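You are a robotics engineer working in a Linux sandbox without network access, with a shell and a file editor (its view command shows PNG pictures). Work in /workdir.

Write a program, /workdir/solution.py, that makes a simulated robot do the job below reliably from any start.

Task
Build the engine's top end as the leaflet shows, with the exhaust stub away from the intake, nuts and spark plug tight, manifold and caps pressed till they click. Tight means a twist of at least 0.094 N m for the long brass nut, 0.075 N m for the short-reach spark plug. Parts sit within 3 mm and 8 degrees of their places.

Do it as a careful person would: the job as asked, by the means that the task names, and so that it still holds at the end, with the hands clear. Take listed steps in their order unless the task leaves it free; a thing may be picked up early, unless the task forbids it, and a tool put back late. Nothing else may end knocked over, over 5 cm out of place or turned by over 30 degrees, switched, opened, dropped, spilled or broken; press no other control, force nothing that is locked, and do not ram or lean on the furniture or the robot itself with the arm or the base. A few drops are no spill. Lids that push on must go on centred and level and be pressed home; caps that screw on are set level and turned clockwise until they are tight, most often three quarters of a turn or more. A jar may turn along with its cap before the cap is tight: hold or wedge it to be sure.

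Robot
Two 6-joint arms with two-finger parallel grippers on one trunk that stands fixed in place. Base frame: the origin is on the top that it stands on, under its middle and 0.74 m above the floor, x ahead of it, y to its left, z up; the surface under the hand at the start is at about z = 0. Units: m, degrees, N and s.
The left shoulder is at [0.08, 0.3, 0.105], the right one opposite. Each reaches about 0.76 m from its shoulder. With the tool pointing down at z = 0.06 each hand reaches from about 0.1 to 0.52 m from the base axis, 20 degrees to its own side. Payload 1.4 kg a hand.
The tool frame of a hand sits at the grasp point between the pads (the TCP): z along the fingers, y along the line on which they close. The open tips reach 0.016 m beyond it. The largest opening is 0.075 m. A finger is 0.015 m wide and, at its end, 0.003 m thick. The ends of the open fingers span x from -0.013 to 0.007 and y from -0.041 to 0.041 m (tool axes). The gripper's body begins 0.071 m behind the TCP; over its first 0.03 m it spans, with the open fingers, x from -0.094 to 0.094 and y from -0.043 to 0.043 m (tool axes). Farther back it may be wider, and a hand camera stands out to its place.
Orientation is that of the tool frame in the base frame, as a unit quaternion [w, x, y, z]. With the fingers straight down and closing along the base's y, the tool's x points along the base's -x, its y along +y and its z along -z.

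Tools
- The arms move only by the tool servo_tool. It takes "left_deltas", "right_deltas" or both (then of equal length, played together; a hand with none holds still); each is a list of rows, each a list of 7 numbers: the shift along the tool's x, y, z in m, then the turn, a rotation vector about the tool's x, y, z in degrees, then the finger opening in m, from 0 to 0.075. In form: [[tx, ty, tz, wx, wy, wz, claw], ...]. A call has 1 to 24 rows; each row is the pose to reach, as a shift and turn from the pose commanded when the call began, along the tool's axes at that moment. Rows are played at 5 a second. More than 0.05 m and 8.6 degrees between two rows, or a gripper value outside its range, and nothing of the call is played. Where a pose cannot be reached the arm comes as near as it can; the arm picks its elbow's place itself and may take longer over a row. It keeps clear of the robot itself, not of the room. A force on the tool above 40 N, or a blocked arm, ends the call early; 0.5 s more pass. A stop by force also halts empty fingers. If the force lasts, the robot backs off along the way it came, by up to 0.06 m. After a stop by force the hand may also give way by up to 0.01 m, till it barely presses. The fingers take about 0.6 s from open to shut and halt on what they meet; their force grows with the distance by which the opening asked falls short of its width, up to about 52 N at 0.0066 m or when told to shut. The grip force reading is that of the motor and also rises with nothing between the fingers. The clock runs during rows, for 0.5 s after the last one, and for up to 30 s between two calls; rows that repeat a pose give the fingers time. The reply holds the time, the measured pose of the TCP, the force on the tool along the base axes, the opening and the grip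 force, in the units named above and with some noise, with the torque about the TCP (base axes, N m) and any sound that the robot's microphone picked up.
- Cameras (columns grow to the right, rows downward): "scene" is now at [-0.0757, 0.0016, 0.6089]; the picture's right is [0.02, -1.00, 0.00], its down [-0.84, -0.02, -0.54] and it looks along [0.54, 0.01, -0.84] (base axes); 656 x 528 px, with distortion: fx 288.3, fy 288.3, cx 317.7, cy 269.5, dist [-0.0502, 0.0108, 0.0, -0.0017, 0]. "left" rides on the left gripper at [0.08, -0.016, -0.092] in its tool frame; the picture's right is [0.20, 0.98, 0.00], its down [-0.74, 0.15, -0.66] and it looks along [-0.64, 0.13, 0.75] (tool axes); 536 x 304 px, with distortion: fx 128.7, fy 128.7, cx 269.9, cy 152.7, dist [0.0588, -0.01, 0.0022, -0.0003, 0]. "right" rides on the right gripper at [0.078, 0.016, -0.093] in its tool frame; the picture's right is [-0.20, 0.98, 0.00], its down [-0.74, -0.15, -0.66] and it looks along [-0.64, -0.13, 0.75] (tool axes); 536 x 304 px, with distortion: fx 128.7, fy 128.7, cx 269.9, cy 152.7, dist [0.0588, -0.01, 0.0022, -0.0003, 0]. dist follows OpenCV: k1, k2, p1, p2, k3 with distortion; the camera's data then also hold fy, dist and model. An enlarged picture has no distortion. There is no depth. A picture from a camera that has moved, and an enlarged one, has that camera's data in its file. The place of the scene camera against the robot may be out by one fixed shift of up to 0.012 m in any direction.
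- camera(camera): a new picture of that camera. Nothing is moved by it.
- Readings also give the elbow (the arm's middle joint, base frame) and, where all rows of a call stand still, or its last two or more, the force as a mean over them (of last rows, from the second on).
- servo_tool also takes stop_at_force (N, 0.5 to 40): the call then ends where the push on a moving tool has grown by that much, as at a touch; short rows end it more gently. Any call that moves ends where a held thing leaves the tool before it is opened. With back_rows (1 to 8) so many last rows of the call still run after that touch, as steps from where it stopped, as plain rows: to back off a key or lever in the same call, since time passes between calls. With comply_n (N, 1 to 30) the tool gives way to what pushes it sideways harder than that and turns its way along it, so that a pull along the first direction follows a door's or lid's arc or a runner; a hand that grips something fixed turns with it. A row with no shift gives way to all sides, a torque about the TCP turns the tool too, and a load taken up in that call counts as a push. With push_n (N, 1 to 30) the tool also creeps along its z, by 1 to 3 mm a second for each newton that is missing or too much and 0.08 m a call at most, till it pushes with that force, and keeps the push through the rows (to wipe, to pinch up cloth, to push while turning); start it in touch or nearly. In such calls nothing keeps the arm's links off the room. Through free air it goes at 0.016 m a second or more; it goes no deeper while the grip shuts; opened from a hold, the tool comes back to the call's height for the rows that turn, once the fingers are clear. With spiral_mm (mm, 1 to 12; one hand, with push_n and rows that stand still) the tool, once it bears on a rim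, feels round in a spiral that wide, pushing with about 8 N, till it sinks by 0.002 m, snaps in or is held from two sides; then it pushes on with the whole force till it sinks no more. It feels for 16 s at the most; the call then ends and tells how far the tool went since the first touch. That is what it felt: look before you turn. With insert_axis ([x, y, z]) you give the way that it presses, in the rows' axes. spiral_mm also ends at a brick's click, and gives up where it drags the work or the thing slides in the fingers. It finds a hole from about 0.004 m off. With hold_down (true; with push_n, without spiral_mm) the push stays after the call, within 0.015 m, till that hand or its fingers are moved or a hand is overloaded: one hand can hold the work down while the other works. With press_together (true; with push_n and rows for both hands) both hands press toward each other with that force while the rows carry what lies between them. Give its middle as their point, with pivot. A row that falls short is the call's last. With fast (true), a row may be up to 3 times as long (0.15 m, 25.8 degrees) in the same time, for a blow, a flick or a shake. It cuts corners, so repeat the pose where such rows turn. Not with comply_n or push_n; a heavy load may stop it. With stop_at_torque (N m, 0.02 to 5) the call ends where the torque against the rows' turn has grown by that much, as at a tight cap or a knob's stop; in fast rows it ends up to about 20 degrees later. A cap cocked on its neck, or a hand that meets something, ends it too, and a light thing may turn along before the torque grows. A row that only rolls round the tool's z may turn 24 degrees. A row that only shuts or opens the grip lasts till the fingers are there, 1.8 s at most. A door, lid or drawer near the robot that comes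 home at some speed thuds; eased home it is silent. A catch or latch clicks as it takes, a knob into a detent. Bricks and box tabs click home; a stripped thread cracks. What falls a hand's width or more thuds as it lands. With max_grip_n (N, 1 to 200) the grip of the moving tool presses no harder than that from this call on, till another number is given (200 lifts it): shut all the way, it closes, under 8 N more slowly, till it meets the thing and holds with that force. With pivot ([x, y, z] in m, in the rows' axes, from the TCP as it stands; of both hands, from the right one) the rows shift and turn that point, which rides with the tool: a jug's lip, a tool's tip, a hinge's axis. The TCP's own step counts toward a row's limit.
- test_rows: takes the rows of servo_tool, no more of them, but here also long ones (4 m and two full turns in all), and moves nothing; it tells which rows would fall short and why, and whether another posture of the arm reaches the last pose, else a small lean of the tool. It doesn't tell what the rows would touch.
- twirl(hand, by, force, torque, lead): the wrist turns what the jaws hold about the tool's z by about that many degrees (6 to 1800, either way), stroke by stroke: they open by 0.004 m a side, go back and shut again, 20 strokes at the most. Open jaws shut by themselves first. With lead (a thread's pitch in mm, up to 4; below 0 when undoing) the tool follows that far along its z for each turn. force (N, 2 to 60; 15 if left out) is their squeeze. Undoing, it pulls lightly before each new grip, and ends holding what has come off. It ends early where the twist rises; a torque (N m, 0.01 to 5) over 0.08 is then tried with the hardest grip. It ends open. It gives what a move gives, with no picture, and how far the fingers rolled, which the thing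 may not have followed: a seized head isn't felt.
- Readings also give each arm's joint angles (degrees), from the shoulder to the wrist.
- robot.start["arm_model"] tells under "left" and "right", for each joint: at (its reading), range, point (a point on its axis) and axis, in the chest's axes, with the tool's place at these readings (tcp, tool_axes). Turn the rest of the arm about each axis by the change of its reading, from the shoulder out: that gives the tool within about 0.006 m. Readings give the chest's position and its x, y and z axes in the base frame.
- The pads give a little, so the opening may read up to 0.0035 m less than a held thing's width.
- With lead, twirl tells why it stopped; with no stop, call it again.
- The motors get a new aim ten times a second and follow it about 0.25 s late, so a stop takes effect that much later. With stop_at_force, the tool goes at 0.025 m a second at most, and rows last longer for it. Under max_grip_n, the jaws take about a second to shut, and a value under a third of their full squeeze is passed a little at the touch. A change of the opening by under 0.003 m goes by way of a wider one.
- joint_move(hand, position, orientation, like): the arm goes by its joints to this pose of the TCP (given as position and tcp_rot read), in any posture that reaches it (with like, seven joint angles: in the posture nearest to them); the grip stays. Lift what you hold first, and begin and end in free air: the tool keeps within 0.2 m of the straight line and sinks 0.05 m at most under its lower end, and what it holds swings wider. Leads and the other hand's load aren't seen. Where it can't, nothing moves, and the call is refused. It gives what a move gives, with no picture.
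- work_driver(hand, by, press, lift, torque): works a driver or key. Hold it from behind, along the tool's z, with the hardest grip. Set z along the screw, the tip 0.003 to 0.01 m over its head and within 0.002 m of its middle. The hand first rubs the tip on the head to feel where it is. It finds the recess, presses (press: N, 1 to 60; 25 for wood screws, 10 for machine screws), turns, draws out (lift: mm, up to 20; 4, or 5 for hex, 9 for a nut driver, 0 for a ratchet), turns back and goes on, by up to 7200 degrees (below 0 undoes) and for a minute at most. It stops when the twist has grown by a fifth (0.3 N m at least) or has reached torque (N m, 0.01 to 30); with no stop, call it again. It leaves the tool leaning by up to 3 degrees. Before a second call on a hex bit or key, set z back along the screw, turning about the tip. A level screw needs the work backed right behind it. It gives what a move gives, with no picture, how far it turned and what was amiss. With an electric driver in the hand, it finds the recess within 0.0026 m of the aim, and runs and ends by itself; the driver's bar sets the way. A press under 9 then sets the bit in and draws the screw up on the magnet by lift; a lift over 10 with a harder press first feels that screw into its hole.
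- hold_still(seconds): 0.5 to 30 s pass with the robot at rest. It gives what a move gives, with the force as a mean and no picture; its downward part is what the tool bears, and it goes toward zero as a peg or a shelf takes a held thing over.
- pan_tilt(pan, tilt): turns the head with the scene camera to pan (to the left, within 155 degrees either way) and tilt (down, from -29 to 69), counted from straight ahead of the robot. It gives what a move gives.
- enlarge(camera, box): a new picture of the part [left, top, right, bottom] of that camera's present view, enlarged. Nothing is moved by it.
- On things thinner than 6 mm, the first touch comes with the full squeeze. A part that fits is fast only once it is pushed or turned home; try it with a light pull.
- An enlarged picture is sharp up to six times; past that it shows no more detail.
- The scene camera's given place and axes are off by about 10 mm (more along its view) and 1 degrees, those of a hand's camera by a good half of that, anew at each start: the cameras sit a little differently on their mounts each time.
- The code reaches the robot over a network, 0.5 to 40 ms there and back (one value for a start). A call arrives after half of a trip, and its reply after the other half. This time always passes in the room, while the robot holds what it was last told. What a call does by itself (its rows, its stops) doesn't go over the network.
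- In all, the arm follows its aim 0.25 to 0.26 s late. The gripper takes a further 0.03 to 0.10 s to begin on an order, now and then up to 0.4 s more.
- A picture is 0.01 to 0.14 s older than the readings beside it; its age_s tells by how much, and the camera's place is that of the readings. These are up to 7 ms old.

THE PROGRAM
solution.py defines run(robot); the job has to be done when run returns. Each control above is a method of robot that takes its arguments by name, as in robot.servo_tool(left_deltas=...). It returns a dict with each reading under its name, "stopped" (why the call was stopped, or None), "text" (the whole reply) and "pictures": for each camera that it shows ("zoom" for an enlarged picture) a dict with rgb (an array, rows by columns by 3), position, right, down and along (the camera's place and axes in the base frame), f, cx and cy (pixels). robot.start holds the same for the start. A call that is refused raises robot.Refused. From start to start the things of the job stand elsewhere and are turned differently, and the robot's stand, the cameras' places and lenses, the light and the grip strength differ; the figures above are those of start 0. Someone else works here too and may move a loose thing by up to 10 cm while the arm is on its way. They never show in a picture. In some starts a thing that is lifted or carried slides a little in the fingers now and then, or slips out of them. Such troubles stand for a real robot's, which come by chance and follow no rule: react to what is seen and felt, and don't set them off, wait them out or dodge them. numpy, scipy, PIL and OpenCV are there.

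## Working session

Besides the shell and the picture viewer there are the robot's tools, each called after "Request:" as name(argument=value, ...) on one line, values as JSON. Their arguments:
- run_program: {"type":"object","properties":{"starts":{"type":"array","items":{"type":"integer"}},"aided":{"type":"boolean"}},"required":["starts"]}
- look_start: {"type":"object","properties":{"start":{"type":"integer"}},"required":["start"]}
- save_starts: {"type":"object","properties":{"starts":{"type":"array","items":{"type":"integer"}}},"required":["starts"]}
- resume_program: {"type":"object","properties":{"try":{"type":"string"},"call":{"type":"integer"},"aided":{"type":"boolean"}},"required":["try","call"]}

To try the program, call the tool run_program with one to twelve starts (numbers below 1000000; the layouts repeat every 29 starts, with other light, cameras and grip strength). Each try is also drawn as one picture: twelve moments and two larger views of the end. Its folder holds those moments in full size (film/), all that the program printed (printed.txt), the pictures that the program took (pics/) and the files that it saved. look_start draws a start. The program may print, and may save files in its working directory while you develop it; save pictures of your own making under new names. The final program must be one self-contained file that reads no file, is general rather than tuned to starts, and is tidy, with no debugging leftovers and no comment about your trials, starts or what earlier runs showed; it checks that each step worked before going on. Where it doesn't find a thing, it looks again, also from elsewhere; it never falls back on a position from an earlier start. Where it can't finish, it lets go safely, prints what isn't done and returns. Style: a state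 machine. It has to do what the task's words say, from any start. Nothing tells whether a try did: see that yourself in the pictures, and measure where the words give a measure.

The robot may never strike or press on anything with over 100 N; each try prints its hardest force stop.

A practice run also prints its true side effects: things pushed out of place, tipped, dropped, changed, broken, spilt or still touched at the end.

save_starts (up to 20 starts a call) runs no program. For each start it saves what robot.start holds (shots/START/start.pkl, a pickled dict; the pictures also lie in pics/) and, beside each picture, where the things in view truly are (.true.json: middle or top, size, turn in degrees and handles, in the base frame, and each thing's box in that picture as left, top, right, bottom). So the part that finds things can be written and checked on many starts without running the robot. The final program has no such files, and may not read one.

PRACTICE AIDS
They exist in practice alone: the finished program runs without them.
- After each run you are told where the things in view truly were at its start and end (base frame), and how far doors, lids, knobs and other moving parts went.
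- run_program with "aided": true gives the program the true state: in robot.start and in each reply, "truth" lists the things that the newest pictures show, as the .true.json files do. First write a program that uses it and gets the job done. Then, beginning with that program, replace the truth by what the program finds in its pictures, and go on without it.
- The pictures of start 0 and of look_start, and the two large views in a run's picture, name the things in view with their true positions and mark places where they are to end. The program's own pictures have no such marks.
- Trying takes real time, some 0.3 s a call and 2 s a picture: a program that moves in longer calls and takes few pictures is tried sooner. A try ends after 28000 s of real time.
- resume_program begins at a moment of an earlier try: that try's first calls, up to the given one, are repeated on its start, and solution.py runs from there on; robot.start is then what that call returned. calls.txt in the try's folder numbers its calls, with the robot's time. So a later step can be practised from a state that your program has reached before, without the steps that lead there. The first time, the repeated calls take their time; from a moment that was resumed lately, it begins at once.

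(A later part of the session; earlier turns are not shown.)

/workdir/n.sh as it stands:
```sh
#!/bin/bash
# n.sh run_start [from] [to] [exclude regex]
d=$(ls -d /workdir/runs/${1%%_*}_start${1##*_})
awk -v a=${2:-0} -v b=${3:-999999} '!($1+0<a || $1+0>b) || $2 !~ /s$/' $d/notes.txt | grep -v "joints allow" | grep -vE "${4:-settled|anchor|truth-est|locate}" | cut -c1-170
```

```bash
cd /workdir; ./n.sh 012_1 | cut -c1-220 | head -120
```

```text
0 0s == WAKE dowel
7 5s mount left 0.84 [-4.19 -1.15 12.8 0.14 -0.03 0.00]
15 12s mount right 0.78 [-2.13 -4.83 9.30 0.20 -0.47 -0.04]
20 15s leaflet 0.88 [227.1 -19.9 0.70 0.02 -0.26 -1.37]
20 15s == SURVEY dowel
33 16s found cylinder 0.80 [118.0 -107.0 28.0] 57.11 0.30
33 16s found head 0.76 [128.5 90.3 11.9] 138.18 0.14
33 16s found base gasket 0.87 [-50.7 177.2 14.2] 90.21 0.88
33 16s found head gasket 0.81 [-21.4 277.1 12.4] 82.37 10.30
33 16s found manifold 0.69 [87.5 -476.2 17.0] 0.58 0.06
33 16s found suppressor cap 0.83 [-14.2 -344.7 30.5] 0.26 0.03
33 16s found spark plug 0.52 [-36.7 -226.7 42.9] 65.07 0.19
33 16s found reed valve 0.67 [140.1 -229.7 17.5] 86.09 0.07
33 16s found nut 0.73 [20.3 -243.7 18.0] 72.85 0.02
33 16s found nut 0.72 [-49.5 -282.7 18.0] 60.17 0.02
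33 16s found washer 0.70 [4.10 198.0 10.5] -1.07 0.04
33 16s found washer 0.62 [35.0 206.8 18.5] 1.74 0.01
33 16s found washer 0.60 [35.0 254.8 18.5] 0.86 0.02
33 16s found washer 0.47 [40.6 211.3 10.5] 0.27 0.01
33 16s found dowel 0.44 [52.2 -110.2 13.0] 93.89 89.46
33 16s found dowel 0.40 [-18.0 -110.5 12.6] 89.79 91.11
43 64s == SEARCH dowel
47 71s looked 2 316
47 71s == SEARCH dowel
50 86s !! {'stopped': 'stopped in row 23 (right hand): the force on the tool passed its limit at 45 N (the readings are from after the stop); the commanded pose is now th
50 86s SETBACK stopped in row 23 (right hand): the force on the tool passed its limit at 45 N (the readings are from after the stop); the commanded pose is now the measur
50 86s == RECOVER dowel
51 90s !! {'stops so far': '1, the hardest at 45 N'}
51 90s SETBACK the arm didn't get where it was sent
51 90s == RECOVER dowel
52 91s !! {'stops so far': '1, the hardest at 45 N'}
52 91s == SURVEY dowel
64 91s == SEARCH dowel
65 103s !! {'stopped': 'stopped in row 22 (right hand): the force on the tool passed its limit at 48 N (the readings are from after the stop); the commanded pose is now t
65 103s SETBACK stopped in row 22 (right hand): the force on the tool passed its limit at 48 N (the readings are from after the stop); the commanded pose is now the measu
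65 103s == RECOVER dowel
66 107s !! {'stops so far': '2, the hardest at 48 N'}
66 107s SETBACK the arm didn't get where it was sent
66 107s == RECOVER dowel
67 108s !! {'stops so far': '2, the hardest at 48 N'}
67 108s == SURVEY dowel
79 108s == SEARCH dowel
80 119s !! {'stopped': 'stopped in row 22 (right hand): the force on the tool passed its limit at 47 N (the readings are from after the stop); the commanded pose is now t
80 119s SETBACK stopped in row 22 (right hand): the force on the tool passed its limit at 47 N (the readings are from after the stop); the commanded pose is now the measu
80 119s == RECOVER dowel
81 124s !! {'stops so far': '3, the hardest at 48 N'}
81 124s SETBACK the arm didn't get where it was sent
81 124s == RECOVER dowel
82 125s !! {'stops so far': '3, the hardest at 48 N'}
82 125s == SURVEY dowel
94 125s == SEARCH dowel
95 136s !! {'stopped': 'stopped in row 18 (right hand): the force on the tool passed its limit at 40 N (the readings are from after the stop); the commanded pose is now t
95 136s SETBACK stopped in row 18 (right hand): the force on the tool passed its limit at 40 N (the readings are from after the stop); the commanded pose is now the measu
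95 136s == RECOVER dowel
96 140s !! {'stops so far': '4, the hardest at 48 N'}
97 141s !! {'stops so far': '4, the hardest at 48 N'}
97 141s == SURVEY dowel
109 141s == SEARCH dowel
110 155s !! {'stopped': 'stopped in row 22 (right hand): the force on the tool passed its limit at 48 N (the readings are from after the stop); the commanded pose is now 
110 155s SETBACK stopped in row 22 (right hand): the force on the tool passed its limit at 48 N (the readings are from after the stop); the commanded pose is now the meas
110 155s == RECOVER dowel
111 159s !! {'stops so far': '5, the hardest at 48 N'}
111 159s SETBACK the arm didn't get where it was sent
111 159s == RECOVER dowel
112 160s !! {'stops so far': '5, the hardest at 48 N'}
112 160s == SURVEY dowel
124 160s == SEARCH dowel
125 174s !! {'stopped': 'stopped in row 22 (right hand): the force on the tool passed its limit at 46 N (the readings are from after the stop); the commanded pose is now 
125 174s SETBACK stopped in row 22 (right hand): the force on the tool passed its limit at 46 N (the readings are from after the stop); the commanded pose is now the meas
125 174s == RECOVER dowel
126 178s !! {'stops so far': '6, the hardest at 48 N'}
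126 178s SETBACK the arm didn't get where it was sent
126 178s == RECOVER dowel
127 179s !! {'stops so far': '6, the hardest at 48 N'}
127 179s == SURVEY dowel
139 179s == SEARCH dowel
140 191s !! {'stopped': 'stopped in row 24 (right hand): the force on the tool passed its limit at 40 N (the readings are from after the stop); the commanded pose is now 
140 191s SETBACK stopped in row 24 (right hand): the force on the tool passed its limit at 40 N (the readings are from after the stop); the commanded pose is now the meas
140 191s == RECOVER dowel
141 195s !! {'stops so far': '7, the hardest at 48 N'}
142 196s !! {'stops so far': '7, the hardest at 48 N'}
142 196s == SURVEY dowel
154 196s == SEARCH dowel
155 210s !! {'stopped': 'stopped in row 22 (right hand): the force on the tool passed its limit at 44 N (the readings are from after the stop); the commanded pose is now 
155 210s SETBACK stopped in row 22 (right hand): the force on the tool passed its limit at 44 N (the readings are from after the stop); the commanded pose is now the meas
155 210s == RECOVER dowel
156 214s !! {'stops so far': '8, the hardest at 48 N'}
156 214s SETBACK the arm didn't get where it was sent
156 214s == FINISH dowel
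157 215s !! {'stops so far': '8, the hardest at 48 N'}
```

```bash
cd /workdir; cat src/g_robot.py src/i_surveying.py
```

```text
# ---------------------------------------------------------------- the robot

PARKED = np.array([0.0, -45, 25, 35, 0, 0])
READY = np.array([0.0, -5, 0, 70, 0, 0])


class Setback(Exception):
    """A move or a check didn't come out as meant."""


class Rig:
    """The robot with its latest readings, its two arms and its scene camera."""

    def __init__(self, robot, world):
        self.robot, self.world, self.readings = robot, world, robot.start
        self.lenses = {name: View(picture) for name, picture in robot.start["pictures"].items()}
        self.heard = []
        self.arms = [Arm(self, hand) for hand in SIDE]

    def call(self, name, **arguments):
        try:
            reply = getattr(self.robot, name)(**arguments)
        except self.robot.Refused as refusal:
            raise Setback(f"{name} was refused: {refusal}") from refusal
        called(name, arguments, reply)  #D
        if "time" in reply:
            self.readings = reply
        self.heard += re.findall("[a-z]+", str(reply.get("heard", "")))
        return reply

    def enlarge(self, camera, pixel, f):
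        """A picture with about that focal length round a pixel of the camera's whole view."""
        lens = self.lenses[camera]
        size = np.array([lens.width, lens.height], float)
        half = size / 2 / min(max(f / lens.f, 1.0), 6.0)
        middle = np.clip(pixel, half, size - half)
        box = np.r_[middle - half, middle + half].tolist()
        view = View(self.call("enlarge", camera=camera, box=box)["pictures"]["zoom"])
        view.number = DEV.n  #D
        return view

    def park(self, but=None):
        for arm in self.arms:
            if arm is not but:
                arm.park()

    def stands(self):
        base = self.world.base
        return [(POLE, base)] + [(PEDESTAL, base @ shift(*foot(hand)[:2])) for hand in SIDE]

    def head_pose(self):
        return self.world.base @ self.world.calibration.head(self.lenses["scene"].read)

    def scene(self, pixel, f):
        view = self.enlarge("scene", pixel, f)
        view.T = self.head_pose()
        view.near = self.stands() + [body for arm in self.arms for body in arm.bodies()]
        return view

    def scene_pixel(self, point):
        return self.lenses["scene"].pixels(apply(inv(self.head_pose()), point))


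class Arm:
    """One arm: its readings, the pose that it was last told, its camera and the part in its fingers."""

    def __init__(self, rig, hand):
        self.rig, self.hand, self.world = rig, hand, rig.world
        self.q = self.aim = self.sent = joints(hand, self._read())
        self.adrift = False
        self.claw, self.trim = self.opening, np.zeros(3)
        self.given_mount = self.mount = inv(self._read()) @ rig.lenses[hand].read
        self.held = self.grip = None

    def _read(self):
        w, *v = self.rig.readings[self.hand + "_tcp_rot"]
        R = rot(unit(np.array(v, float)) * 2 * math.degrees(math.atan2(norm(v), w)))
        return pose(R, 1000 * np.array(self.rig.readings[self.hand + "_position"]))

    def _arrive(self, T, aims):
        q = joints(self.hand, T)
        self.world.calibration.moved(self.hand, aims + np.linspace(self.q - aims[0], q - aims[-1], len(aims)))
        self.q = q

    @property
    def opening(self):
        return 1000 * self.rig.readings[self.hand + "_grip_width"]

    @property
    def load(self):
        return self.held.kind.mass if self.held else 0.0

    @property
    def carried(self):
        return apply(self.grip, self.held.kind.skin) if self.held else None

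    def frames(self, q):
        return self.world.calibration.frames(self.hand, q, self.load)

    def reading(self, T):
        return self.world.calibration.reading(self.hand, T, self.load)

    @property
    def tool(self):
        return self.frames(self.q)[-1]

    def camera_pose(self):
        return self.tool @ self.mount

    def bodies(self):
        frames = self.frames(self.q)
        return [(LIMB, frames[1]), (LIMB, frames[2] @ turn(1, 76)), (WRIST, frames[-1]),
                (LENS, frames[-1] @ self.mount), (fingers(self.opening), frames[-1]),
                *([(self.held.kind.shape, frames[-1] @ self.grip)] if self.held else [])]

    def look(self, point, f):
        pixel = self.rig.lenses[self.hand].pixels(apply(inv(self.camera_pose()), point))
        view = self.rig.enlarge(self.hand, pixel, f)
        self._arrive(view.read @ inv(self.given_mount), [self.aim] * 2)
        view.T, view.wood = self.camera_pose(), self.rig.lenses[self.hand].wood
        view.near = self.rig.stands() + [body for body in self.bodies() if body[0] not in (WRIST, LENS)]
        return view

    # -- moving

    def deflection(self, q, weight):
        """How far a weight (kg) in the hand bends the soft joints."""
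        frames = chain(self.hand, q)
        return np.degrees((burden(frames, weight) - burden(frames, 0)) / STIFFNESS)

    def play(self, path, claws=None, **options):
        """Sends joint readings as rows, and raises a setback where the robot stops short."""
        claws = [self.claw] * len(path) if claws is None else claws
        for first in range(0, len(path), 24):
            start, aims, rows = inv(chain(self.hand, self.sent)[-1]), [self.aim, *path[first:first + 24]], []
            for self.aim, self.claw in zip(aims[1:], claws[first:]):
                self.sent = np.clip(self.aim - self.deflection(self.aim, self.load), *np.add(LIMITS, [[-1.5], [1.5]]))
                D = start @ chain(self.hand, self.sent)[-1]
                rows.append(np.r_[D[:3, 3] / 1000, rotvec(D), min(max(self.claw / 1000, 0), 0.075)].tolist())
            try:
                reply = self.rig.call("servo_tool", **{self.hand + "_deltas": rows}, **options)
                self._arrive(self._read(), aims)
                if reply["stopped"] or "out of reach" in reply["text"] and f"row {len(rows)}" in reply["text"]:
                    raise Setback(reply["stopped"] or "a pose is out of reach")
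            except Setback:
                self.aim = self.sent = self.q
                self.adrift = True
                raise

    def rows(self, corners, step, swing=8.0):
        """Readings that lead from the present aim through the corners in steps that one row can take."""
        path = []
        for a, b in zip([self.aim, *corners], corners):
            poses = [chain(self.hand, a + share * (b - a))[-1] for share in np.linspace(0, 1, 7)]
            moves = np.array([gap(A, B) for A, B in zip(poses, poses[1:])])
            size = max(np.linalg.norm(moves[:, :3], axis=1).max() / step, np.linalg.norm(moves[:, 3:], axis=1).max() / swing)
            count = int(6 * size) + 1
            path += [a + (b - a) * (k + 1) / count for k in range(count)]
        return path

    def travel(self, goal, claw=None):
        """Goes to joint readings by a way that is clear of everything."""
        path = self.rows(route(self, goal), 45.0)
        last = path[-2] if len(path) > 1 else self.aim
        self.claw, self.trim = self.claw if claw is None else claw, np.zeros(3)
        self.play(path[:-1] + [0.4 * last + 0.6 * goal, 0.1 * last + 0.9 * goal, goal])
        if norm(gap(self.tool, self.frames(goal)[-1])[:3]) > 15:
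            self.adrift = True
            raise Setback("the arm didn't get where it was sent")

    def told(self, T):
        """The readings to ask for so that the tool comes to a pose."""
        q = self.reading(shift(*self.trim) @ T)
        if leeway(q) < -1.5:
            raise Setback("a pose is out of reach")
        return q

    def bearing(self, T, force):
        """The readings to ask for so that the tool, held up at a pose, presses down with that force (N)."""
        q = self.told(T)
        return q + self.deflection(q, force / 9.81)

    def move(self, T, step=20.0, **options):
        """Goes straight to a pose, slowing toward the end. Gives what is left of the way."""
        start = shift(*-self.trim) @ self.frames(self.aim)[-1]
        way = gap(start, T)
        count = int(max(norm(way[:3]) / step, norm(way[3:]) / 5) + 1.4)
        shares = 1 - np.linspace(1, 0, count + 1)[1:] ** 1.5
        self.play([self.told(nudged(start, share * way)) for share in shares], **options)
        return gap(self.tool, T)[:3]

    def settle(self, T, sideways=0.6, upright=1.0, tries=5, step=20.0):
        """Goes to a pose in free air and makes up for the joints' friction."""
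        for _ in range(tries):
            left = self.move(T, step)
            if norm(left[:2]) < sideways and abs(left[2]) < upright:
                break
            self.trim = np.clip(self.trim + 0.7 * left, -8, 8)
        note("settled", _ + 1, left, "trim", self.trim)  #D
        return left

    def jaws(self, opening, **options):
        self.play([self.aim] * 2, [opening] * 2, **options)

    def park(self):
        """Folds the arm away. After a stop, it also gives the robot its aim anew."""
        if np.abs(self.aim - PARKED).max() > 3:
            self.travel(PARKED)
        if self.adrift:
            T = chain(self.hand, PARKED)[-1]
            half = math.radians(norm(rotvec(T))) / 2
            self.rig.call("joint_move", hand=self.hand, position=(T[:3, 3] / 1000).tolist(),
                          orientation=[math.cos(half), *(math.sin(half) * unit(rotvec(T))).tolist()])
            self.aim = self.sent = PARKED
            self._arrive(self._read(), [PARKED] * 2)
            self.adrift = False


# ---------------------------------------------------------------- getting one's bearings

def find_mount(arm):
    """Finds where the hand's camera really sits from how it sees the fingers."""
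    seen = []
    for opening in (70, 40, 10):
        arm.jaws(opening)
        view = arm.look(apply(arm.tool, (-5, 0, -25)), 300)
        seen.append((view, *outline(fingers(arm.opening), np.eye(4), arm.mount[:3, 3])))
    guesses = []
    for depth in range(-20, 21, 4):
        T = arm.given_mount @ shift(z=depth)
        score, moved = peak(sum(view.slide(*view.trace(inv(T), *edges), 45) for view, *edges in seen))
        guesses.append((score, T @ shift(*(-moved * (108 - depth) / view.f))))
    guess = max(guesses, key=lambda each: each[0])[1]
    fit = Fit([(*each, lambda x: inv(nudged(guess, x))) for each in seen], [8] * 3 + [0.3] * 3, 10)
    note("mount", arm.hand, fit.score, gap(arm.given_mount, nudged(guess, fit.x)))  #D
    if fit.score < FAINT:
        raise Setback("the fingers don't show in the hand's camera")
    arm.mount = nudged(guess, fit.x)


def find_bench(rig):
    """Places the bench roughly by the engine's blue plate, then finely by its edges and the robot's own feet."""
    world, whole = rig.world, rig.lenses["scene"]
    spots = np.array([(x, y, 8.0) for x in range(100, 600, 4) for y in range(-350, 350, 4)])
    spots = spots[whole.shows(whole.project(spots))]
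    u, v = whole.project(spots).round().astype(int).T
    blueness = whole.tones[v, u] @ (-1, 0, 1)
    blue = spots[blueness > 0.28 * np.median(blueness) + 0.72 * np.percentile(blueness, 99.5)]
    blue = blue[np.linalg.norm(blue - np.median(blue, 0), axis=1) < 150]
    if len(blue) < 100:
        raise Setback("the engine's plate isn't in view")
    world.calibration = calibration = Calibration(np.percentile(blue[:, 0], 2) + 60, np.percentile(blue[:, 1], 98) - 68)
    view = rig.scene(rig.scene_pixel((-100, -30, 0)), 430)
    if not locate(world, view, rig.head_pose):
        raise Setback("the engine isn't in view")
    base = world.base
    view.near = []
    locate(world, view, lambda: base @ calibration.head(whole.read), sum(FOOTING).moved(base))


def find_leaflet(rig):
    view = rig.scene(rig.scene_pixel((260, 0, 100)), 600)
    found = []
    for y, yaw in itertools.product((-80, 0, 80), range(-12, 13, 3)):
        T = shift(215, y) @ turn(2, yaw)
        edges, small = outline(LEAFLET, T, view.eye), view.halved()
        moved = peak(small.slide(*small.trace(inv(view.T) @ T, *edges), 25))[1]
        middle = apply(T, edges[0]).mean(0)
        T = shift(*small.on_level(small.project(middle) + moved, middle[2]) - middle) @ T
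        fit = Fit([(view, *edges, lambda x: inv(view.T) @ nudged(T, x))], (30, 30, 1, 0.1, 1, 5), 14)
        found.append((fit.score, nudged(T, fit.x)))
    score, T = max(found, key=lambda each: each[0])
    note("leaflet", score, gap(np.eye(4), T))  #D
    mark(view, apply(T, edges[0]))  #D
    if score < FAINT:
        raise Setback("the leaflet isn't in view")
    rig.world.leaflet = shift(*T[:2, 3]) @ turn(2, yaw_of(T))


def scene_tiles(rig):
    """Overlapping enlargements of all of the table that the arms reach."""
    lens, f = rig.lenses["scene"], 1050
    size = np.array([lens.width, lens.height]) * lens.f / f
    tiles = []
    far, near = (rig.scene_pixel(apply(rig.world.base, (x, 0, 0)))[1] for x in (700, -70))
    for v in np.linspace(far + size[1] / 2, near - size[1] / 2, 3):
        for u in np.linspace(-1, 1, 4) * (min(0.95 * lens.f, lens.width / 2) - size[0] / 2) + lens.centre[0]:
            tiles.append(rig.scene((u, v), f))
    return tiles


def facing(arm, point, back, height, lean, roll=0.0):
    """The tool's pose on the arm's side of a point, leaning toward it."""
    x, y, _ = point - apply(arm.world.base, foot(arm.hand))
    return (shift(*point) @ turn(2, math.degrees(math.atan2(y, x))) @ shift(-back, 0, height)
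            @ turn(1, -lean) @ turn(2, roll) @ DOWN)


def find_arm(arm):
    """Learns an arm's errors by looking at the engine from two sides."""
    for learn, posture in ((locate, (60, 245, 28, 0)), (anchor, (130, 165, 20, 50 * SIDE[arm.hand]))):
        arm.travel(arm.told(facing(arm, np.zeros(3), *posture)), claw=60)
        if not learn(arm.world, arm.look((0, -15, 80), 250), arm.camera_pose):
            raise Setback("the hand's camera doesn't show the engine")
    arm.park()


def open_ground(world):
    """A test for spots at which a loose part may be, with a margin."""
    solids = world.furniture()
    solids = solids[(solids[:, 7] > 30) & (np.hypot(*solids[:, :2].T) > 100)]
    return lambda spots, margin: beside(solids, spots).min(0) > -margin


def table_spots(world):
    """Spots all over the table, at the height of a small part."""
    spots = apply(world.base, list(itertools.product(range(-60, 660, 15), range(-525, 526, 15), [0])))
    solids = world.solids()
    spots[:, 2] = ((beside(solids, spots) < 4) * solids[:, 7:]).max(0) + 4
    return spots[spots[:, 2] < 23]


def in_sight(view, spots, bodies, farthest=math.inf):
    """Which of the spots show well in a picture."""
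    local, back = apply(inv(view.T), spots), view.eye - spots
    seen = (view.shows(view.pixels(local), 0.06 * view.height) & (unit(local)[:, 2] > 0.65)
            & (np.linalg.norm(back, axis=1) < farthest) & (unit(back)[:, 2] > 0.5))
    if seen.any():
        seen[seen] = ~hidden(spots[seen], view.eye, bodies + view.near)
    return seen


def look_out(rig, spots):
    """Takes a hand's camera to where it sees most of the spots. Gives its pictures and the spots that are left."""
    world, farthest = rig.world, 340
    solids, bodies, most, best = world.solids(), world.bodies(), 0, None
    for arm, swing, reach, roll in itertools.product(rig.arms, range(-125, 126, 25), (190, 320, 450), (0, -55, 55, -110, 110)):
        x, y, _ = apply(world.base, foot(arm.hand) + reach * turn(2, swing)[:3, 0])
        q = arm.reading(facing(arm, np.array([x, y, 0]), 0, 125, 8, roll))
        if leeway(q) > 2 and room(arm, q, solids, 60) > 16:
            lens = copy.copy(rig.lenses[arm.hand])
            lens.T, lens.near = arm.frames(q)[-1] @ arm.mount, [(fingers(60), arm.frames(q)[-1])]
            if in_sight(lens, spots, [], farthest).sum() > most:
                count = in_sight(lens, spots, bodies + rig.stands(), farthest).sum()
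                most, best = max((most, best), (count, (arm, q)), key=lambda each: each[0])
    if not best:
        return [], spots[:0]
    arm, q = best
    rig.park(but=arm)
    arm.travel(q, claw=60)
    lens = copy.copy(rig.lenses[arm.hand])
    lens.T, lens.near = arm.frames(q)[-1] @ arm.mount, [(fingers(60), arm.frames(q)[-1])]
    seen, views = in_sight(lens, spots, bodies + rig.stands(), farthest), []
    wanted = spots[seen]
    while len(wanted):
        ways = unit(wanted - lens.eye)
        middle = (ways @ ways.T > 0.93).sum(1).argmax()
        views.append(arm.look(wanted[middle], 300))
        anchor(world, views[-1], arm.camera_pose)
        wanted = wanted[~in_sight(views[-1], wanted, []) & (ways @ ways[middle] < 0.99)]
    return views, spots[~seen]
```

```bash
cd /workdir; cat src/k_builder.py src/j_handling.py
```

```text
# ---------------------------------------------------------------- the state machine

class State(enum.Enum):
    WAKE = "wake"
    SURVEY = "survey"
    SEARCH = "search"
    CHOOSE = "choose"
    APPROACH = "approach"
    TAKE = "take"
    SET_DOWN = "set_down"
    OFFER = "offer"
    ALIGN = "align"
    LAY = "lay"
    SCREW = "screw"
    PRESS = "press"
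    RELEASE = "release"
    CHECK = "check"
    REGRIP = "regrip"
    RECOVER = "recover"
    FINISH = "finish"
    DONE = "done"


class Builder:
    """Each state is the method of that name. It does one thing and returns the state to go on with."""

    PATIENCE = 14

    def __init__(self, robot):
        self.world = World()
        self.rig = Rig(robot, self.world)
        self.todo = list(STEPS)
        self.arm = self.part = self.grasp = self.stage = self.fitter = self.unseen = None
        self.calibrated = self.guided = self.fast = False
        self.failed, self.setbacks, self.offers = [], [], 0

    @property
    def step(self):
        return self.todo[0]

    def work(self, state):
        while state is not State.DONE:
            snapshot(self, state)  #D
            try:
                state = getattr(self, state.value)()
            except Setback as setback:
                note("SETBACK", setback)  #D
                self.setbacks.append(str(setback))
                state = State.RECOVER if len(self.setbacks) < self.PATIENCE else State.FINISH

    # -- finding

    def wake(self):
        rig = self.rig
        for arm in rig.arms:
            arm.play(arm.rows([READY], 45))
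            find_mount(arm)
            arm.play(arm.rows([PARKED], 45))
        rig.call("pan_tilt", pan=0, tilt=64)
        rig.lenses["scene"] = View(rig.call("camera", camera="scene")["pictures"]["scene"])
        find_bench(rig)
        find_leaflet(rig)
        return State.SURVEY

    def survey(self):
        world, rig = self.world, self.rig
        rig.park()
        views = scene_tiles(rig)
        for view in views:
            anchor(world, view, rig.head_pose)
        for view in views:
            view.T = rig.head_pose()
        for kind in KINDS:
            discover(world, views, kind, open_ground(world))
        self.unseen = table_spots(world)
        for view in views:
            self.unseen = self.unseen[~in_sight(view, self.unseen, world.bodies())]
        if not self.calibrated:
            for arm in rig.arms:
                find_arm(arm)
            self.calibrated = True
        return State.SEARCH

    def search(self):
        if len(self.world.parts) == len(STEPS) or not len(self.unseen):
            return State.CHOOSE
        views, self.unseen = look_out(self.rig, self.unseen)
        note("looked", len(views), len(self.unseen))  #D
        for kind in KINDS:
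            discover(self.world, views, kind, open_ground(self.world))
        return State.SEARCH

    # -- fetching

    def plan(self, parts, arms):
        plans = [(Planner(self.world, arms, self.step, part, self.failed).plan(part.T), part) for part in parts]
        (cost, grasp, stage), part = min(plans, key=lambda each: each[0].cost)
        if grasp:
            self.arm, self.part, self.grasp, self.stage = grasp.arm, part, grasp, stage
            note("plan", cost, self.arm.hand, grasp.azimuth, grasp.lean, grasp.opening, grasp.grounded, part.middle, stage and tilt_of(stage.T))  #D
        return grasp is not None

    def choose(self):
        if not self.todo:
            return State.FINISH
        parts = self.world.loose(self.step.kind)
        if not parts:
            self.setbacks += ["the part is nowhere to be seen"] * (self.PATIENCE // 2)
            self.unseen, self.world.mirages = table_spots(self.world), []
            return State.SEARCH if len(self.setbacks) < self.PATIENCE else State.FINISH
        if not self.plan(parts, self.rig.arms):
            self.world.parts = [part for part in self.world.parts if part not in parts]
            self.world.mirages += [part for part in parts if part.score < CLEAR]
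            raise Setback("there is no way to grip the part")
        return State.APPROACH

    def approach(self):
        arm, part = self.arm, self.part
        self.rig.park(but=arm)
        arm.travel(arm.told(self.grasp.over(HOVER)), claw=self.grasp.opening)
        if not refind(arm, part):
            self.world.mirages.append(part)
            raise Setback("the part isn't where it was seen")
        if not self.plan([part], [arm]):
            return State.CHOOSE
        return State.TAKE

    def take(self):
        arm, grasp, part = self.arm, self.grasp, self.part
        if norm(gap(arm.tool, grasp.over(HOVER))) > 25:
            self.failed.append((arm, arm.tool))
            self.offers += 1
            if self.offers % 4:
                return State.APPROACH
            arm.travel(arm.told(grasp.over(HOVER)))
        self.failed.append((arm, grasp.tool))
        arm.claw, self.offers = grasp.opening, 0
        arm.settle(grasp.over(4), 1.0, 3.0, 3)
        if grasp.grounded:
            arm.move(shift(z=1) @ grasp.tool, 8)
            arm.play([arm.bearing(grasp.tool, 5 if part.kind.height < 4 else 2)])
        else:
            arm.settle(grasp.tool, 1.2, 1.5, 2, 10)
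        if gap(grasp.tool, arm.tool)[2] > 4:
            raise Setback("a finger landed on something")
        arm.jaws(0, max_grip_n=part.kind.squeeze)
        nominal = inv(grasp_pose(grasp.hold, grasp.azimuth, grasp.lean))
        note("closed", arm.opening, gap(grasp.tool, arm.tool))  #D
        if not self.gripping:
            raise Setback("the fingers missed the part")
        self.world.parts.remove(part)
        arm.held, arm.grip = part, nudged(nominal, gap(nominal, inv(arm.tool) @ grasp.T) * (1, 0, 1, 0, 1, 0))
        arm.move(grasp.over(HOVER), 8)
        return State.SET_DOWN if self.stage else State.OFFER

    @property
    def gripping(self):
        return self.grasp.hold.width - 4.5 < self.arm.opening < self.grasp.width * 1.1 + 1.5

    def set_down(self):
        """Puts the part on the table, to be taken again in a better way."""
        arm, part = self.arm, self.part
        stage = self.stage or Planner(self.world, [arm], self.step, part, []).rest(self.grasp)
        tool = shift(z=part.kind.underside(stage.T) - part.kind.underside(stage.tool @ arm.grip)) @ stage.tool
        arm.travel(arm.told(stage.over(HOVER)))
        anchor(self.world, arm.look(stage.T[:3, 3], 220), arm.camera_pose)
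        arm.move(shift(z=-3) @ tool, 5)
        part.T, part.eye = arm.tool @ arm.grip, arm.camera_pose()[:3, 3]
        self.let_go(stage.opening)
        arm.move(stage.over(HOVER), 10)
        return State.CHOOSE

    def let_go(self, opening):
        arm = self.arm
        arm.held = self.stage = None
        self.world.parts.append(self.part)
        arm.play([arm.aim] * 3, [arm.opening + 3.5, opening, opening], max_grip_n=200)

    # -- fitting

    def place(self):
        placing = Placing(self.arm, self.step, self.arm.grip, self.grasp.width, self.world.solids())
        note("placing", placing.cost, yaw_of(placing.seat), placing.release, placing.swing)  #D
        self.fitter = Fitter(self.arm, self.step, placing, self.grasp.width)
        return placing.cost < math.inf

    def offer(self):
        arm = self.arm
        self.offers += 1
        if self.offers > 8 or not self.place():
            self.setbacks.append("the part can't be fitted as it is held")
            return State.SET_DOWN
        if norm(gap(arm.tool, self.fitter.hover)) > 12:
            arm.travel(arm.told(self.fitter.hover))
            anchor(self.world, arm.look(self.step.seat[:3, 3] * (1, 1, 0.7), 220), arm.camera_pose)
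        if not self.gripping:
            raise Setback("the part has slipped")
        inspect(arm)
        return State.ALIGN if self.place() and norm(gap(arm.tool, self.fitter.hover)) < 20 else State.OFFER

    def align(self):
        self.arm.settle(self.fitter.tool(self.step.entry + 3), 0.7, 1.5, 3)
        self.rig.heard.clear()
        self.fast = False
        return State(self.step.finish)

    def lay(self):
        fitter = self.fitter
        height = fitter.lower() if fitter.enter(min(2.5 + 0.5 * self.offers, 4.5)) else math.inf
        if height > min(self.step.entry - 6, self.step.slide[2] + 20):
            self.arm.move(fitter.hover, 10)
            return State.OFFER
        self.guided = self.fast = True
        return State.RELEASE

    def press(self):
        self.guided = self.fast = self.fitter.press()
        if not self.fast:
            self.arm.move(self.fitter.hover, 10)
            return State.OFFER
        return State.RELEASE

    def release(self):
        arm, fitter = self.arm, self.fitter
        self.part.T = arm.tool @ arm.grip
        note("released", fitter.offset)  #D
        self.let_go(self.grasp.width + 7)
        arm.move(fitter.hover, 15)
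        return State.CHECK

    def check(self):
        world, rig, arm, part, step, seat = self.world, self.rig, self.arm, self.part, self.step, self.fitter.seat
        part.T = seat
        view = arm.look(part.middle, zoom_for(part.kind))
        anchor(world, view, arm.camera_pose)
        score, height = height_on_guide(world, view, part, seat, step.entry)
        if score < FAINT + 0.05 or height > step.slide[1] + 3:
            rig.park()
            view = rig.scene(rig.scene_pixel(part.middle), 2200)
            anchor(world, view, rig.head_pose)
            score, height = max((score, height), height_on_guide(world, view, part, seat, step.entry))
        if score < FAINT:
            world.parts.remove(part)
            self.guided = False
            raise Setback("the part isn't on the engine")
        if height > step.slide[1] + 3 or not self.fast or step.finish == "press" and not self.fitter.clicked:
            part.T = shift(z=height) @ seat
            self.setbacks.append("the part isn't home")
            return State.REGRIP if len(self.setbacks) < self.PATIENCE else State.FINISH
        note("FITTED", part.kind.name)  #D
        part.fitted, self.guided = True, False
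        self.todo.pop(0)
        self.failed, self.setbacks, self.offers = [], [], 0
        return State.CHOOSE

    def regrip(self):
        """Takes hold of a part that is on its guide but not home."""
        arm, fitter, part = self.arm, self.fitter, self.part
        if norm(gap(arm.tool, fitter.hover)) > 12:
            arm.travel(arm.told(fitter.hover))
        arm.settle(fitter.tool(max(part.T[2, 3] - fitter.seat[2, 3], fitter.placing.release)), 1.5, 2.0, 2, 10)
        arm.jaws(0, max_grip_n=part.kind.squeeze)
        if not self.gripping:
            raise Setback("the fingers missed the part")
        self.world.parts.remove(part)
        arm.held = part
        if self.step.finish != "lay":
            return State(self.step.finish)
        arm.move(fitter.hover, 8)
        self.guided = False
        return State.OFFER

    # -- when something has gone wrong

    def recover(self):
        arm = self.arm
        if self.world.leaflet is None:
            return State.WAKE
        if arm and arm.held and self.guided:
            return State.RELEASE
        if arm and arm.held and arm.opening < 3:
            arm.held = None
        if arm and room(arm, arm.q, self.world.solids(), arm.opening, arm.carried) < 8:
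            if not arm.held:
                arm.jaws(min(75, max(arm.opening + 6, self.grasp.opening)), max_grip_n=200)
            higher = raised(arm, arm.q, 30)
            arm.play(arm.rows([arm.q if higher is None else higher], 10))
        if arm and arm.held:
            return State.SET_DOWN if self.stage or not self.gripping or self.offers > 2 else State.OFFER
        if any(each.adrift for each in self.rig.arms):
            self.rig.park()
        if self.guided:
            return State.CHECK
        return State.CHOOSE if len(self.world.parts) == len(STEPS) and self.calibrated else State.SURVEY

    def finish(self):
        """Lets go, clears the hands and tells what isn't done."""
        endings = [self.recover] if self.setbacks else []
        endings += [lambda: self.arm and self.arm.held and (self.release if self.guided else self.set_down)()]
        for ending in endings + [arm.park for arm in self.rig.arms if self.world.leaflet is not None]:
            try:
                ending()
            except Setback as setback:
                print("While stopping:", setback)
        if self.todo:
            print(f"Not done ({self.setbacks[-1]}):", ", ".join(step.kind.name for step in self.todo))
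        return State.DONE


def run(robot):
    Builder(robot).work(State.WAKE)


# ---------------------------------------------------------------- handling a part

def zoom_for(kind):
    return min(520.0, 12000 / kind.radius)


def refind(arm, part):
    """Looks at a loose part from close by and corrects its pose, or takes it out of the world if it isn't there."""
    world, kind, middle = arm.world, part.kind, part.middle
    view = arm.look(middle, min(380.0, 1.2 * zoom_for(kind)))
    anchor(world, view, arm.camera_pose)
    world.parts.remove(part)
    floors, others = world.floors(), world.bodies()
    seen = sightings(world, [view], kind, kind.rests,
                     lambda spots, margin: np.linalg.norm(spots - middle, axis=1) < 35 + margin, 6)
    for T in [part.T] + supported(floors, kind, part.T, part.eye):
        score, T = match([view], kind, T, looseness(kind, T), others, 8)
        seen.append(Part(kind, T, score * likeness(view, kind, T, others + view.near), view.eye))

    def merit(found):
        astray = norm(np.cross(found.middle - middle, unit(part.eye - middle)))
        afloat = all(abs(T[2, 3] - found.T[2, 3]) > 3 for T in supported(floors, kind, found.T, view.eye))
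        return found.score - 0.012 * min(astray, 8) - 0.06 * afloat

    best = max(seen, key=merit)
    note("refind", kind.name, best.score, best.middle - middle, "z", kind.underside(best.T), "tilt", tilt_of(best.T), tint(view, kind, best.T, others + view.near), likeness(view, kind, best.T, others + view.near))  #D
    mark_part(view, kind, best.T)  #D
    if best.score > FAINT:
        part.T, part.score, part.eye = best.T, best.score, best.eye
        world.parts.append(part)
    return best.score > FAINT


def inspect(arm):
    """Measures how the held part sits in the fingers, with the scene camera too where that sees it."""
    rig, world, kind = arm.rig, arm.world, arm.held.kind
    middle = apply(arm.tool @ arm.grip, kind.middle)
    views = [arm.look(middle - (0, 0, 8), zoom_for(kind))]
    if not hidden(apply(arm.tool @ arm.grip, kind.skin), rig.head_pose()[:3, 3], arm.bodies()[:-1]).all():
        views.append(rig.scene(rig.scene_pixel(middle - (0, 0, 20)), 2200))
        anchor(world, views[1], rig.head_pose)
    anchor(world, views[0], arm.camera_pose)
    T = arm.tool @ arm.grip
    spread = spread_in(arm.tool, (2, 0.25, 2, 0.4, 4, 0.4))
    guesses = [about(T, kind.middle)(np.r_[0, 0, 0, tilt * arm.tool[:3, 1]]) for tilt in (0, -8, 8, -18, 18)]
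    score, T = follow(views[0], kind, guesses, spread, world.bodies(), 8, views[0].T[:3, 2])
    spread = spread + spread_in(T, (0, 0, 0, 0, 0, 8 if kind.facets < kind.period <= 180 else 0))
    spins = range(0, kind.period, 15) if kind.facets < kind.period <= 180 else [0]
    score, T = max((match(views, kind, T @ turn(2, spin), spread, world.bodies()) for spin in spins), key=lambda e: e[0])
    note("inspect", len(views), score, gap(arm.grip, inv(arm.tool) @ T))  #D
    for view in views:  #D
        mark_part(view, kind, T)  #D
    if score < FAINT:
        raise Setback("the part doesn't show in the fingers")
    arm.grip = inv(arm.tool) @ T


def height_on_guide(world, view, part, seat, entry):
    """How well a picture shows the part over its seat, and how high."""
    kind, others, rough = part.kind, world.bodies(but=part), []
    small = view.halved(1 if kind.radius > 30 else 0)
    for height in np.arange(0, entry + 3, 2.0):
        T = shift(z=height) @ seat
        edges = small.trace(inv(view.T) @ T, *outline(kind.shape, T, view.eye, most=120))
        rough.append((peak(small.slide(*edges, 2))[0], height))
    found = []
    for height in {0, *(height for _, height in sorted(rough)[-4:])}:
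        spread = (1, 1, 2, 3, 3, 2) if kind.height < 4 else (0.5, 0.5, 2, 1, 1, 2)
        for spin in range(0, 60, 15) if kind.period == 60 else [0]:
            spread = (*spread[:5], 10) if kind.period == 60 else spread
            score, T = match([view], kind, shift(z=height) @ seat @ turn(2, spin), spread, others, 6)
            found.append((score * likeness(view, kind, T, others + view.near), T))
    score, T = max(found, key=lambda each: each[0])
    note("check", kind.name, score, gap(seat, T), tint(view, kind, T, others + view.near), likeness(view, kind, T, others + view.near))  #D
    mark_part(view, kind, T)  #D
    return score, T[2, 3] - seat[2, 3]


class Fitter:
    """Moves a held part along and about the upright line through its seat."""

    def __init__(self, arm, step, placing, width):
        self.arm, self.step, self.placing, self.seat, self.width = arm, step, placing, placing.seat, width
        self.aside = np.zeros(2)

    def tool(self, height, aside=(0, 0), yaw=0.0):
        return shift(*(self.aside + aside), height) @ self.seat @ turn(2, yaw) @ inv(self.arm.grip)

    @property
    def hover(self):
        return self.tool(self.step.entry + Placing.ABOVE)

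    @property
    def offset(self):
        """Where the part is against its seat."""
        return gap(self.seat, self.arm.tool @ self.arm.grip)

    def spiral(self, height, radius, rows=20):
        """Poses that feel round in a widening spiral."""
        shares = np.arange(1, rows + 1) / rows
        return [self.tool(height, radius * share ** 0.7 * np.array([math.cos(angle), math.sin(angle)]))
                for share, angle in zip(shares, 0.95 * np.arange(rows))]

    def enter(self, radius):
        """Lowers the part onto its guide, and feels round where it lands beside that."""
        arm, entry = self.arm, self.step.entry
        arm.move(self.tool(entry - 5), 3)
        note("peck", self.offset, "sunk", entry - self.offset[2])  #D
        if self.offset[2] > entry - 4:
            arm.play([arm.told(T) for T in (*self.spiral(entry - 3.5, radius), self.tool(entry - 5), self.tool(entry - 7))])
            note("stir", self.offset, "sunk", entry - self.offset[2])  #D
        if self.offset[2] < entry - 4 and not self.astray:
            self.aside = self.offset[:2]
            return True
        return False

    @property
    def astray(self):
        return norm(self.offset[:2]) > (4 if self.step.kind.radius < 30 else 6)

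    def lower(self):
        """Slides the part down to where it is let go, and shakes it where it sticks. Gives how high it stays."""
        arm, release, stuck = self.arm, self.placing.release, 0
        goal = release - (0.5 if release else 4)
        while self.offset[2] > release + 1.5 and stuck < 5:
            before = self.offset[2]
            if stuck:
                ring = circle(1.0 + stuck, 0, 6)[:, :2]
                arm.play([arm.told(self.tool(max(goal, before - 6), aside)) for aside in (*ring, *ring, (0, 0))])
            else:
                arm.move(self.tool(max(goal, before - 14)), 7)
            note("lower", stuck, self.offset)  #D
            if self.astray:
                return math.inf
            stuck = 0 if self.offset[2] < before - 3 else stuck + (2 if before < self.step.slide[2] else 1)
        return self.offset[2]

    @property
    def clicked(self):
        sounds = [sound for sound in self.arm.rig.heard if sound in ("snap", "click", "pop")]
        return bool(sounds) and sounds[-1] != "pop"

    def press(self):
        """Presses ever harder till the part clicks, and rubs it round on the way."""
        arm = self.arm
        for force, radius in ((6, 0), (10, 0), (4, 3), (10, 0), (14, 1), (19, 0)):
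            before = math.inf
            while self.offset[2] < before - 4 and self.offset[2] > -25 and not self.clicked:
                before = self.offset[2]
                poses = self.spiral(before, radius, 14) if radius else [self.tool(before - 1)]
                arm.play(arm.rows([arm.bearing(T, force) for T in poses], 6, 3))
                note("press", force, radius, self.offset)  #D
        arm.play(arm.rows([arm.told(self.tool(self.offset[2]))], 10, 4))
        return self.clicked

    def sweep(self, height, start, end, push, step=7.5, **options):
        yaws = np.linspace(start, end, 2 + int(abs(end - start) / step))[1:]
        self.arm.play([self.arm.bearing(self.tool(height, yaw=yaw), push) for yaw in yaws], **options)
```

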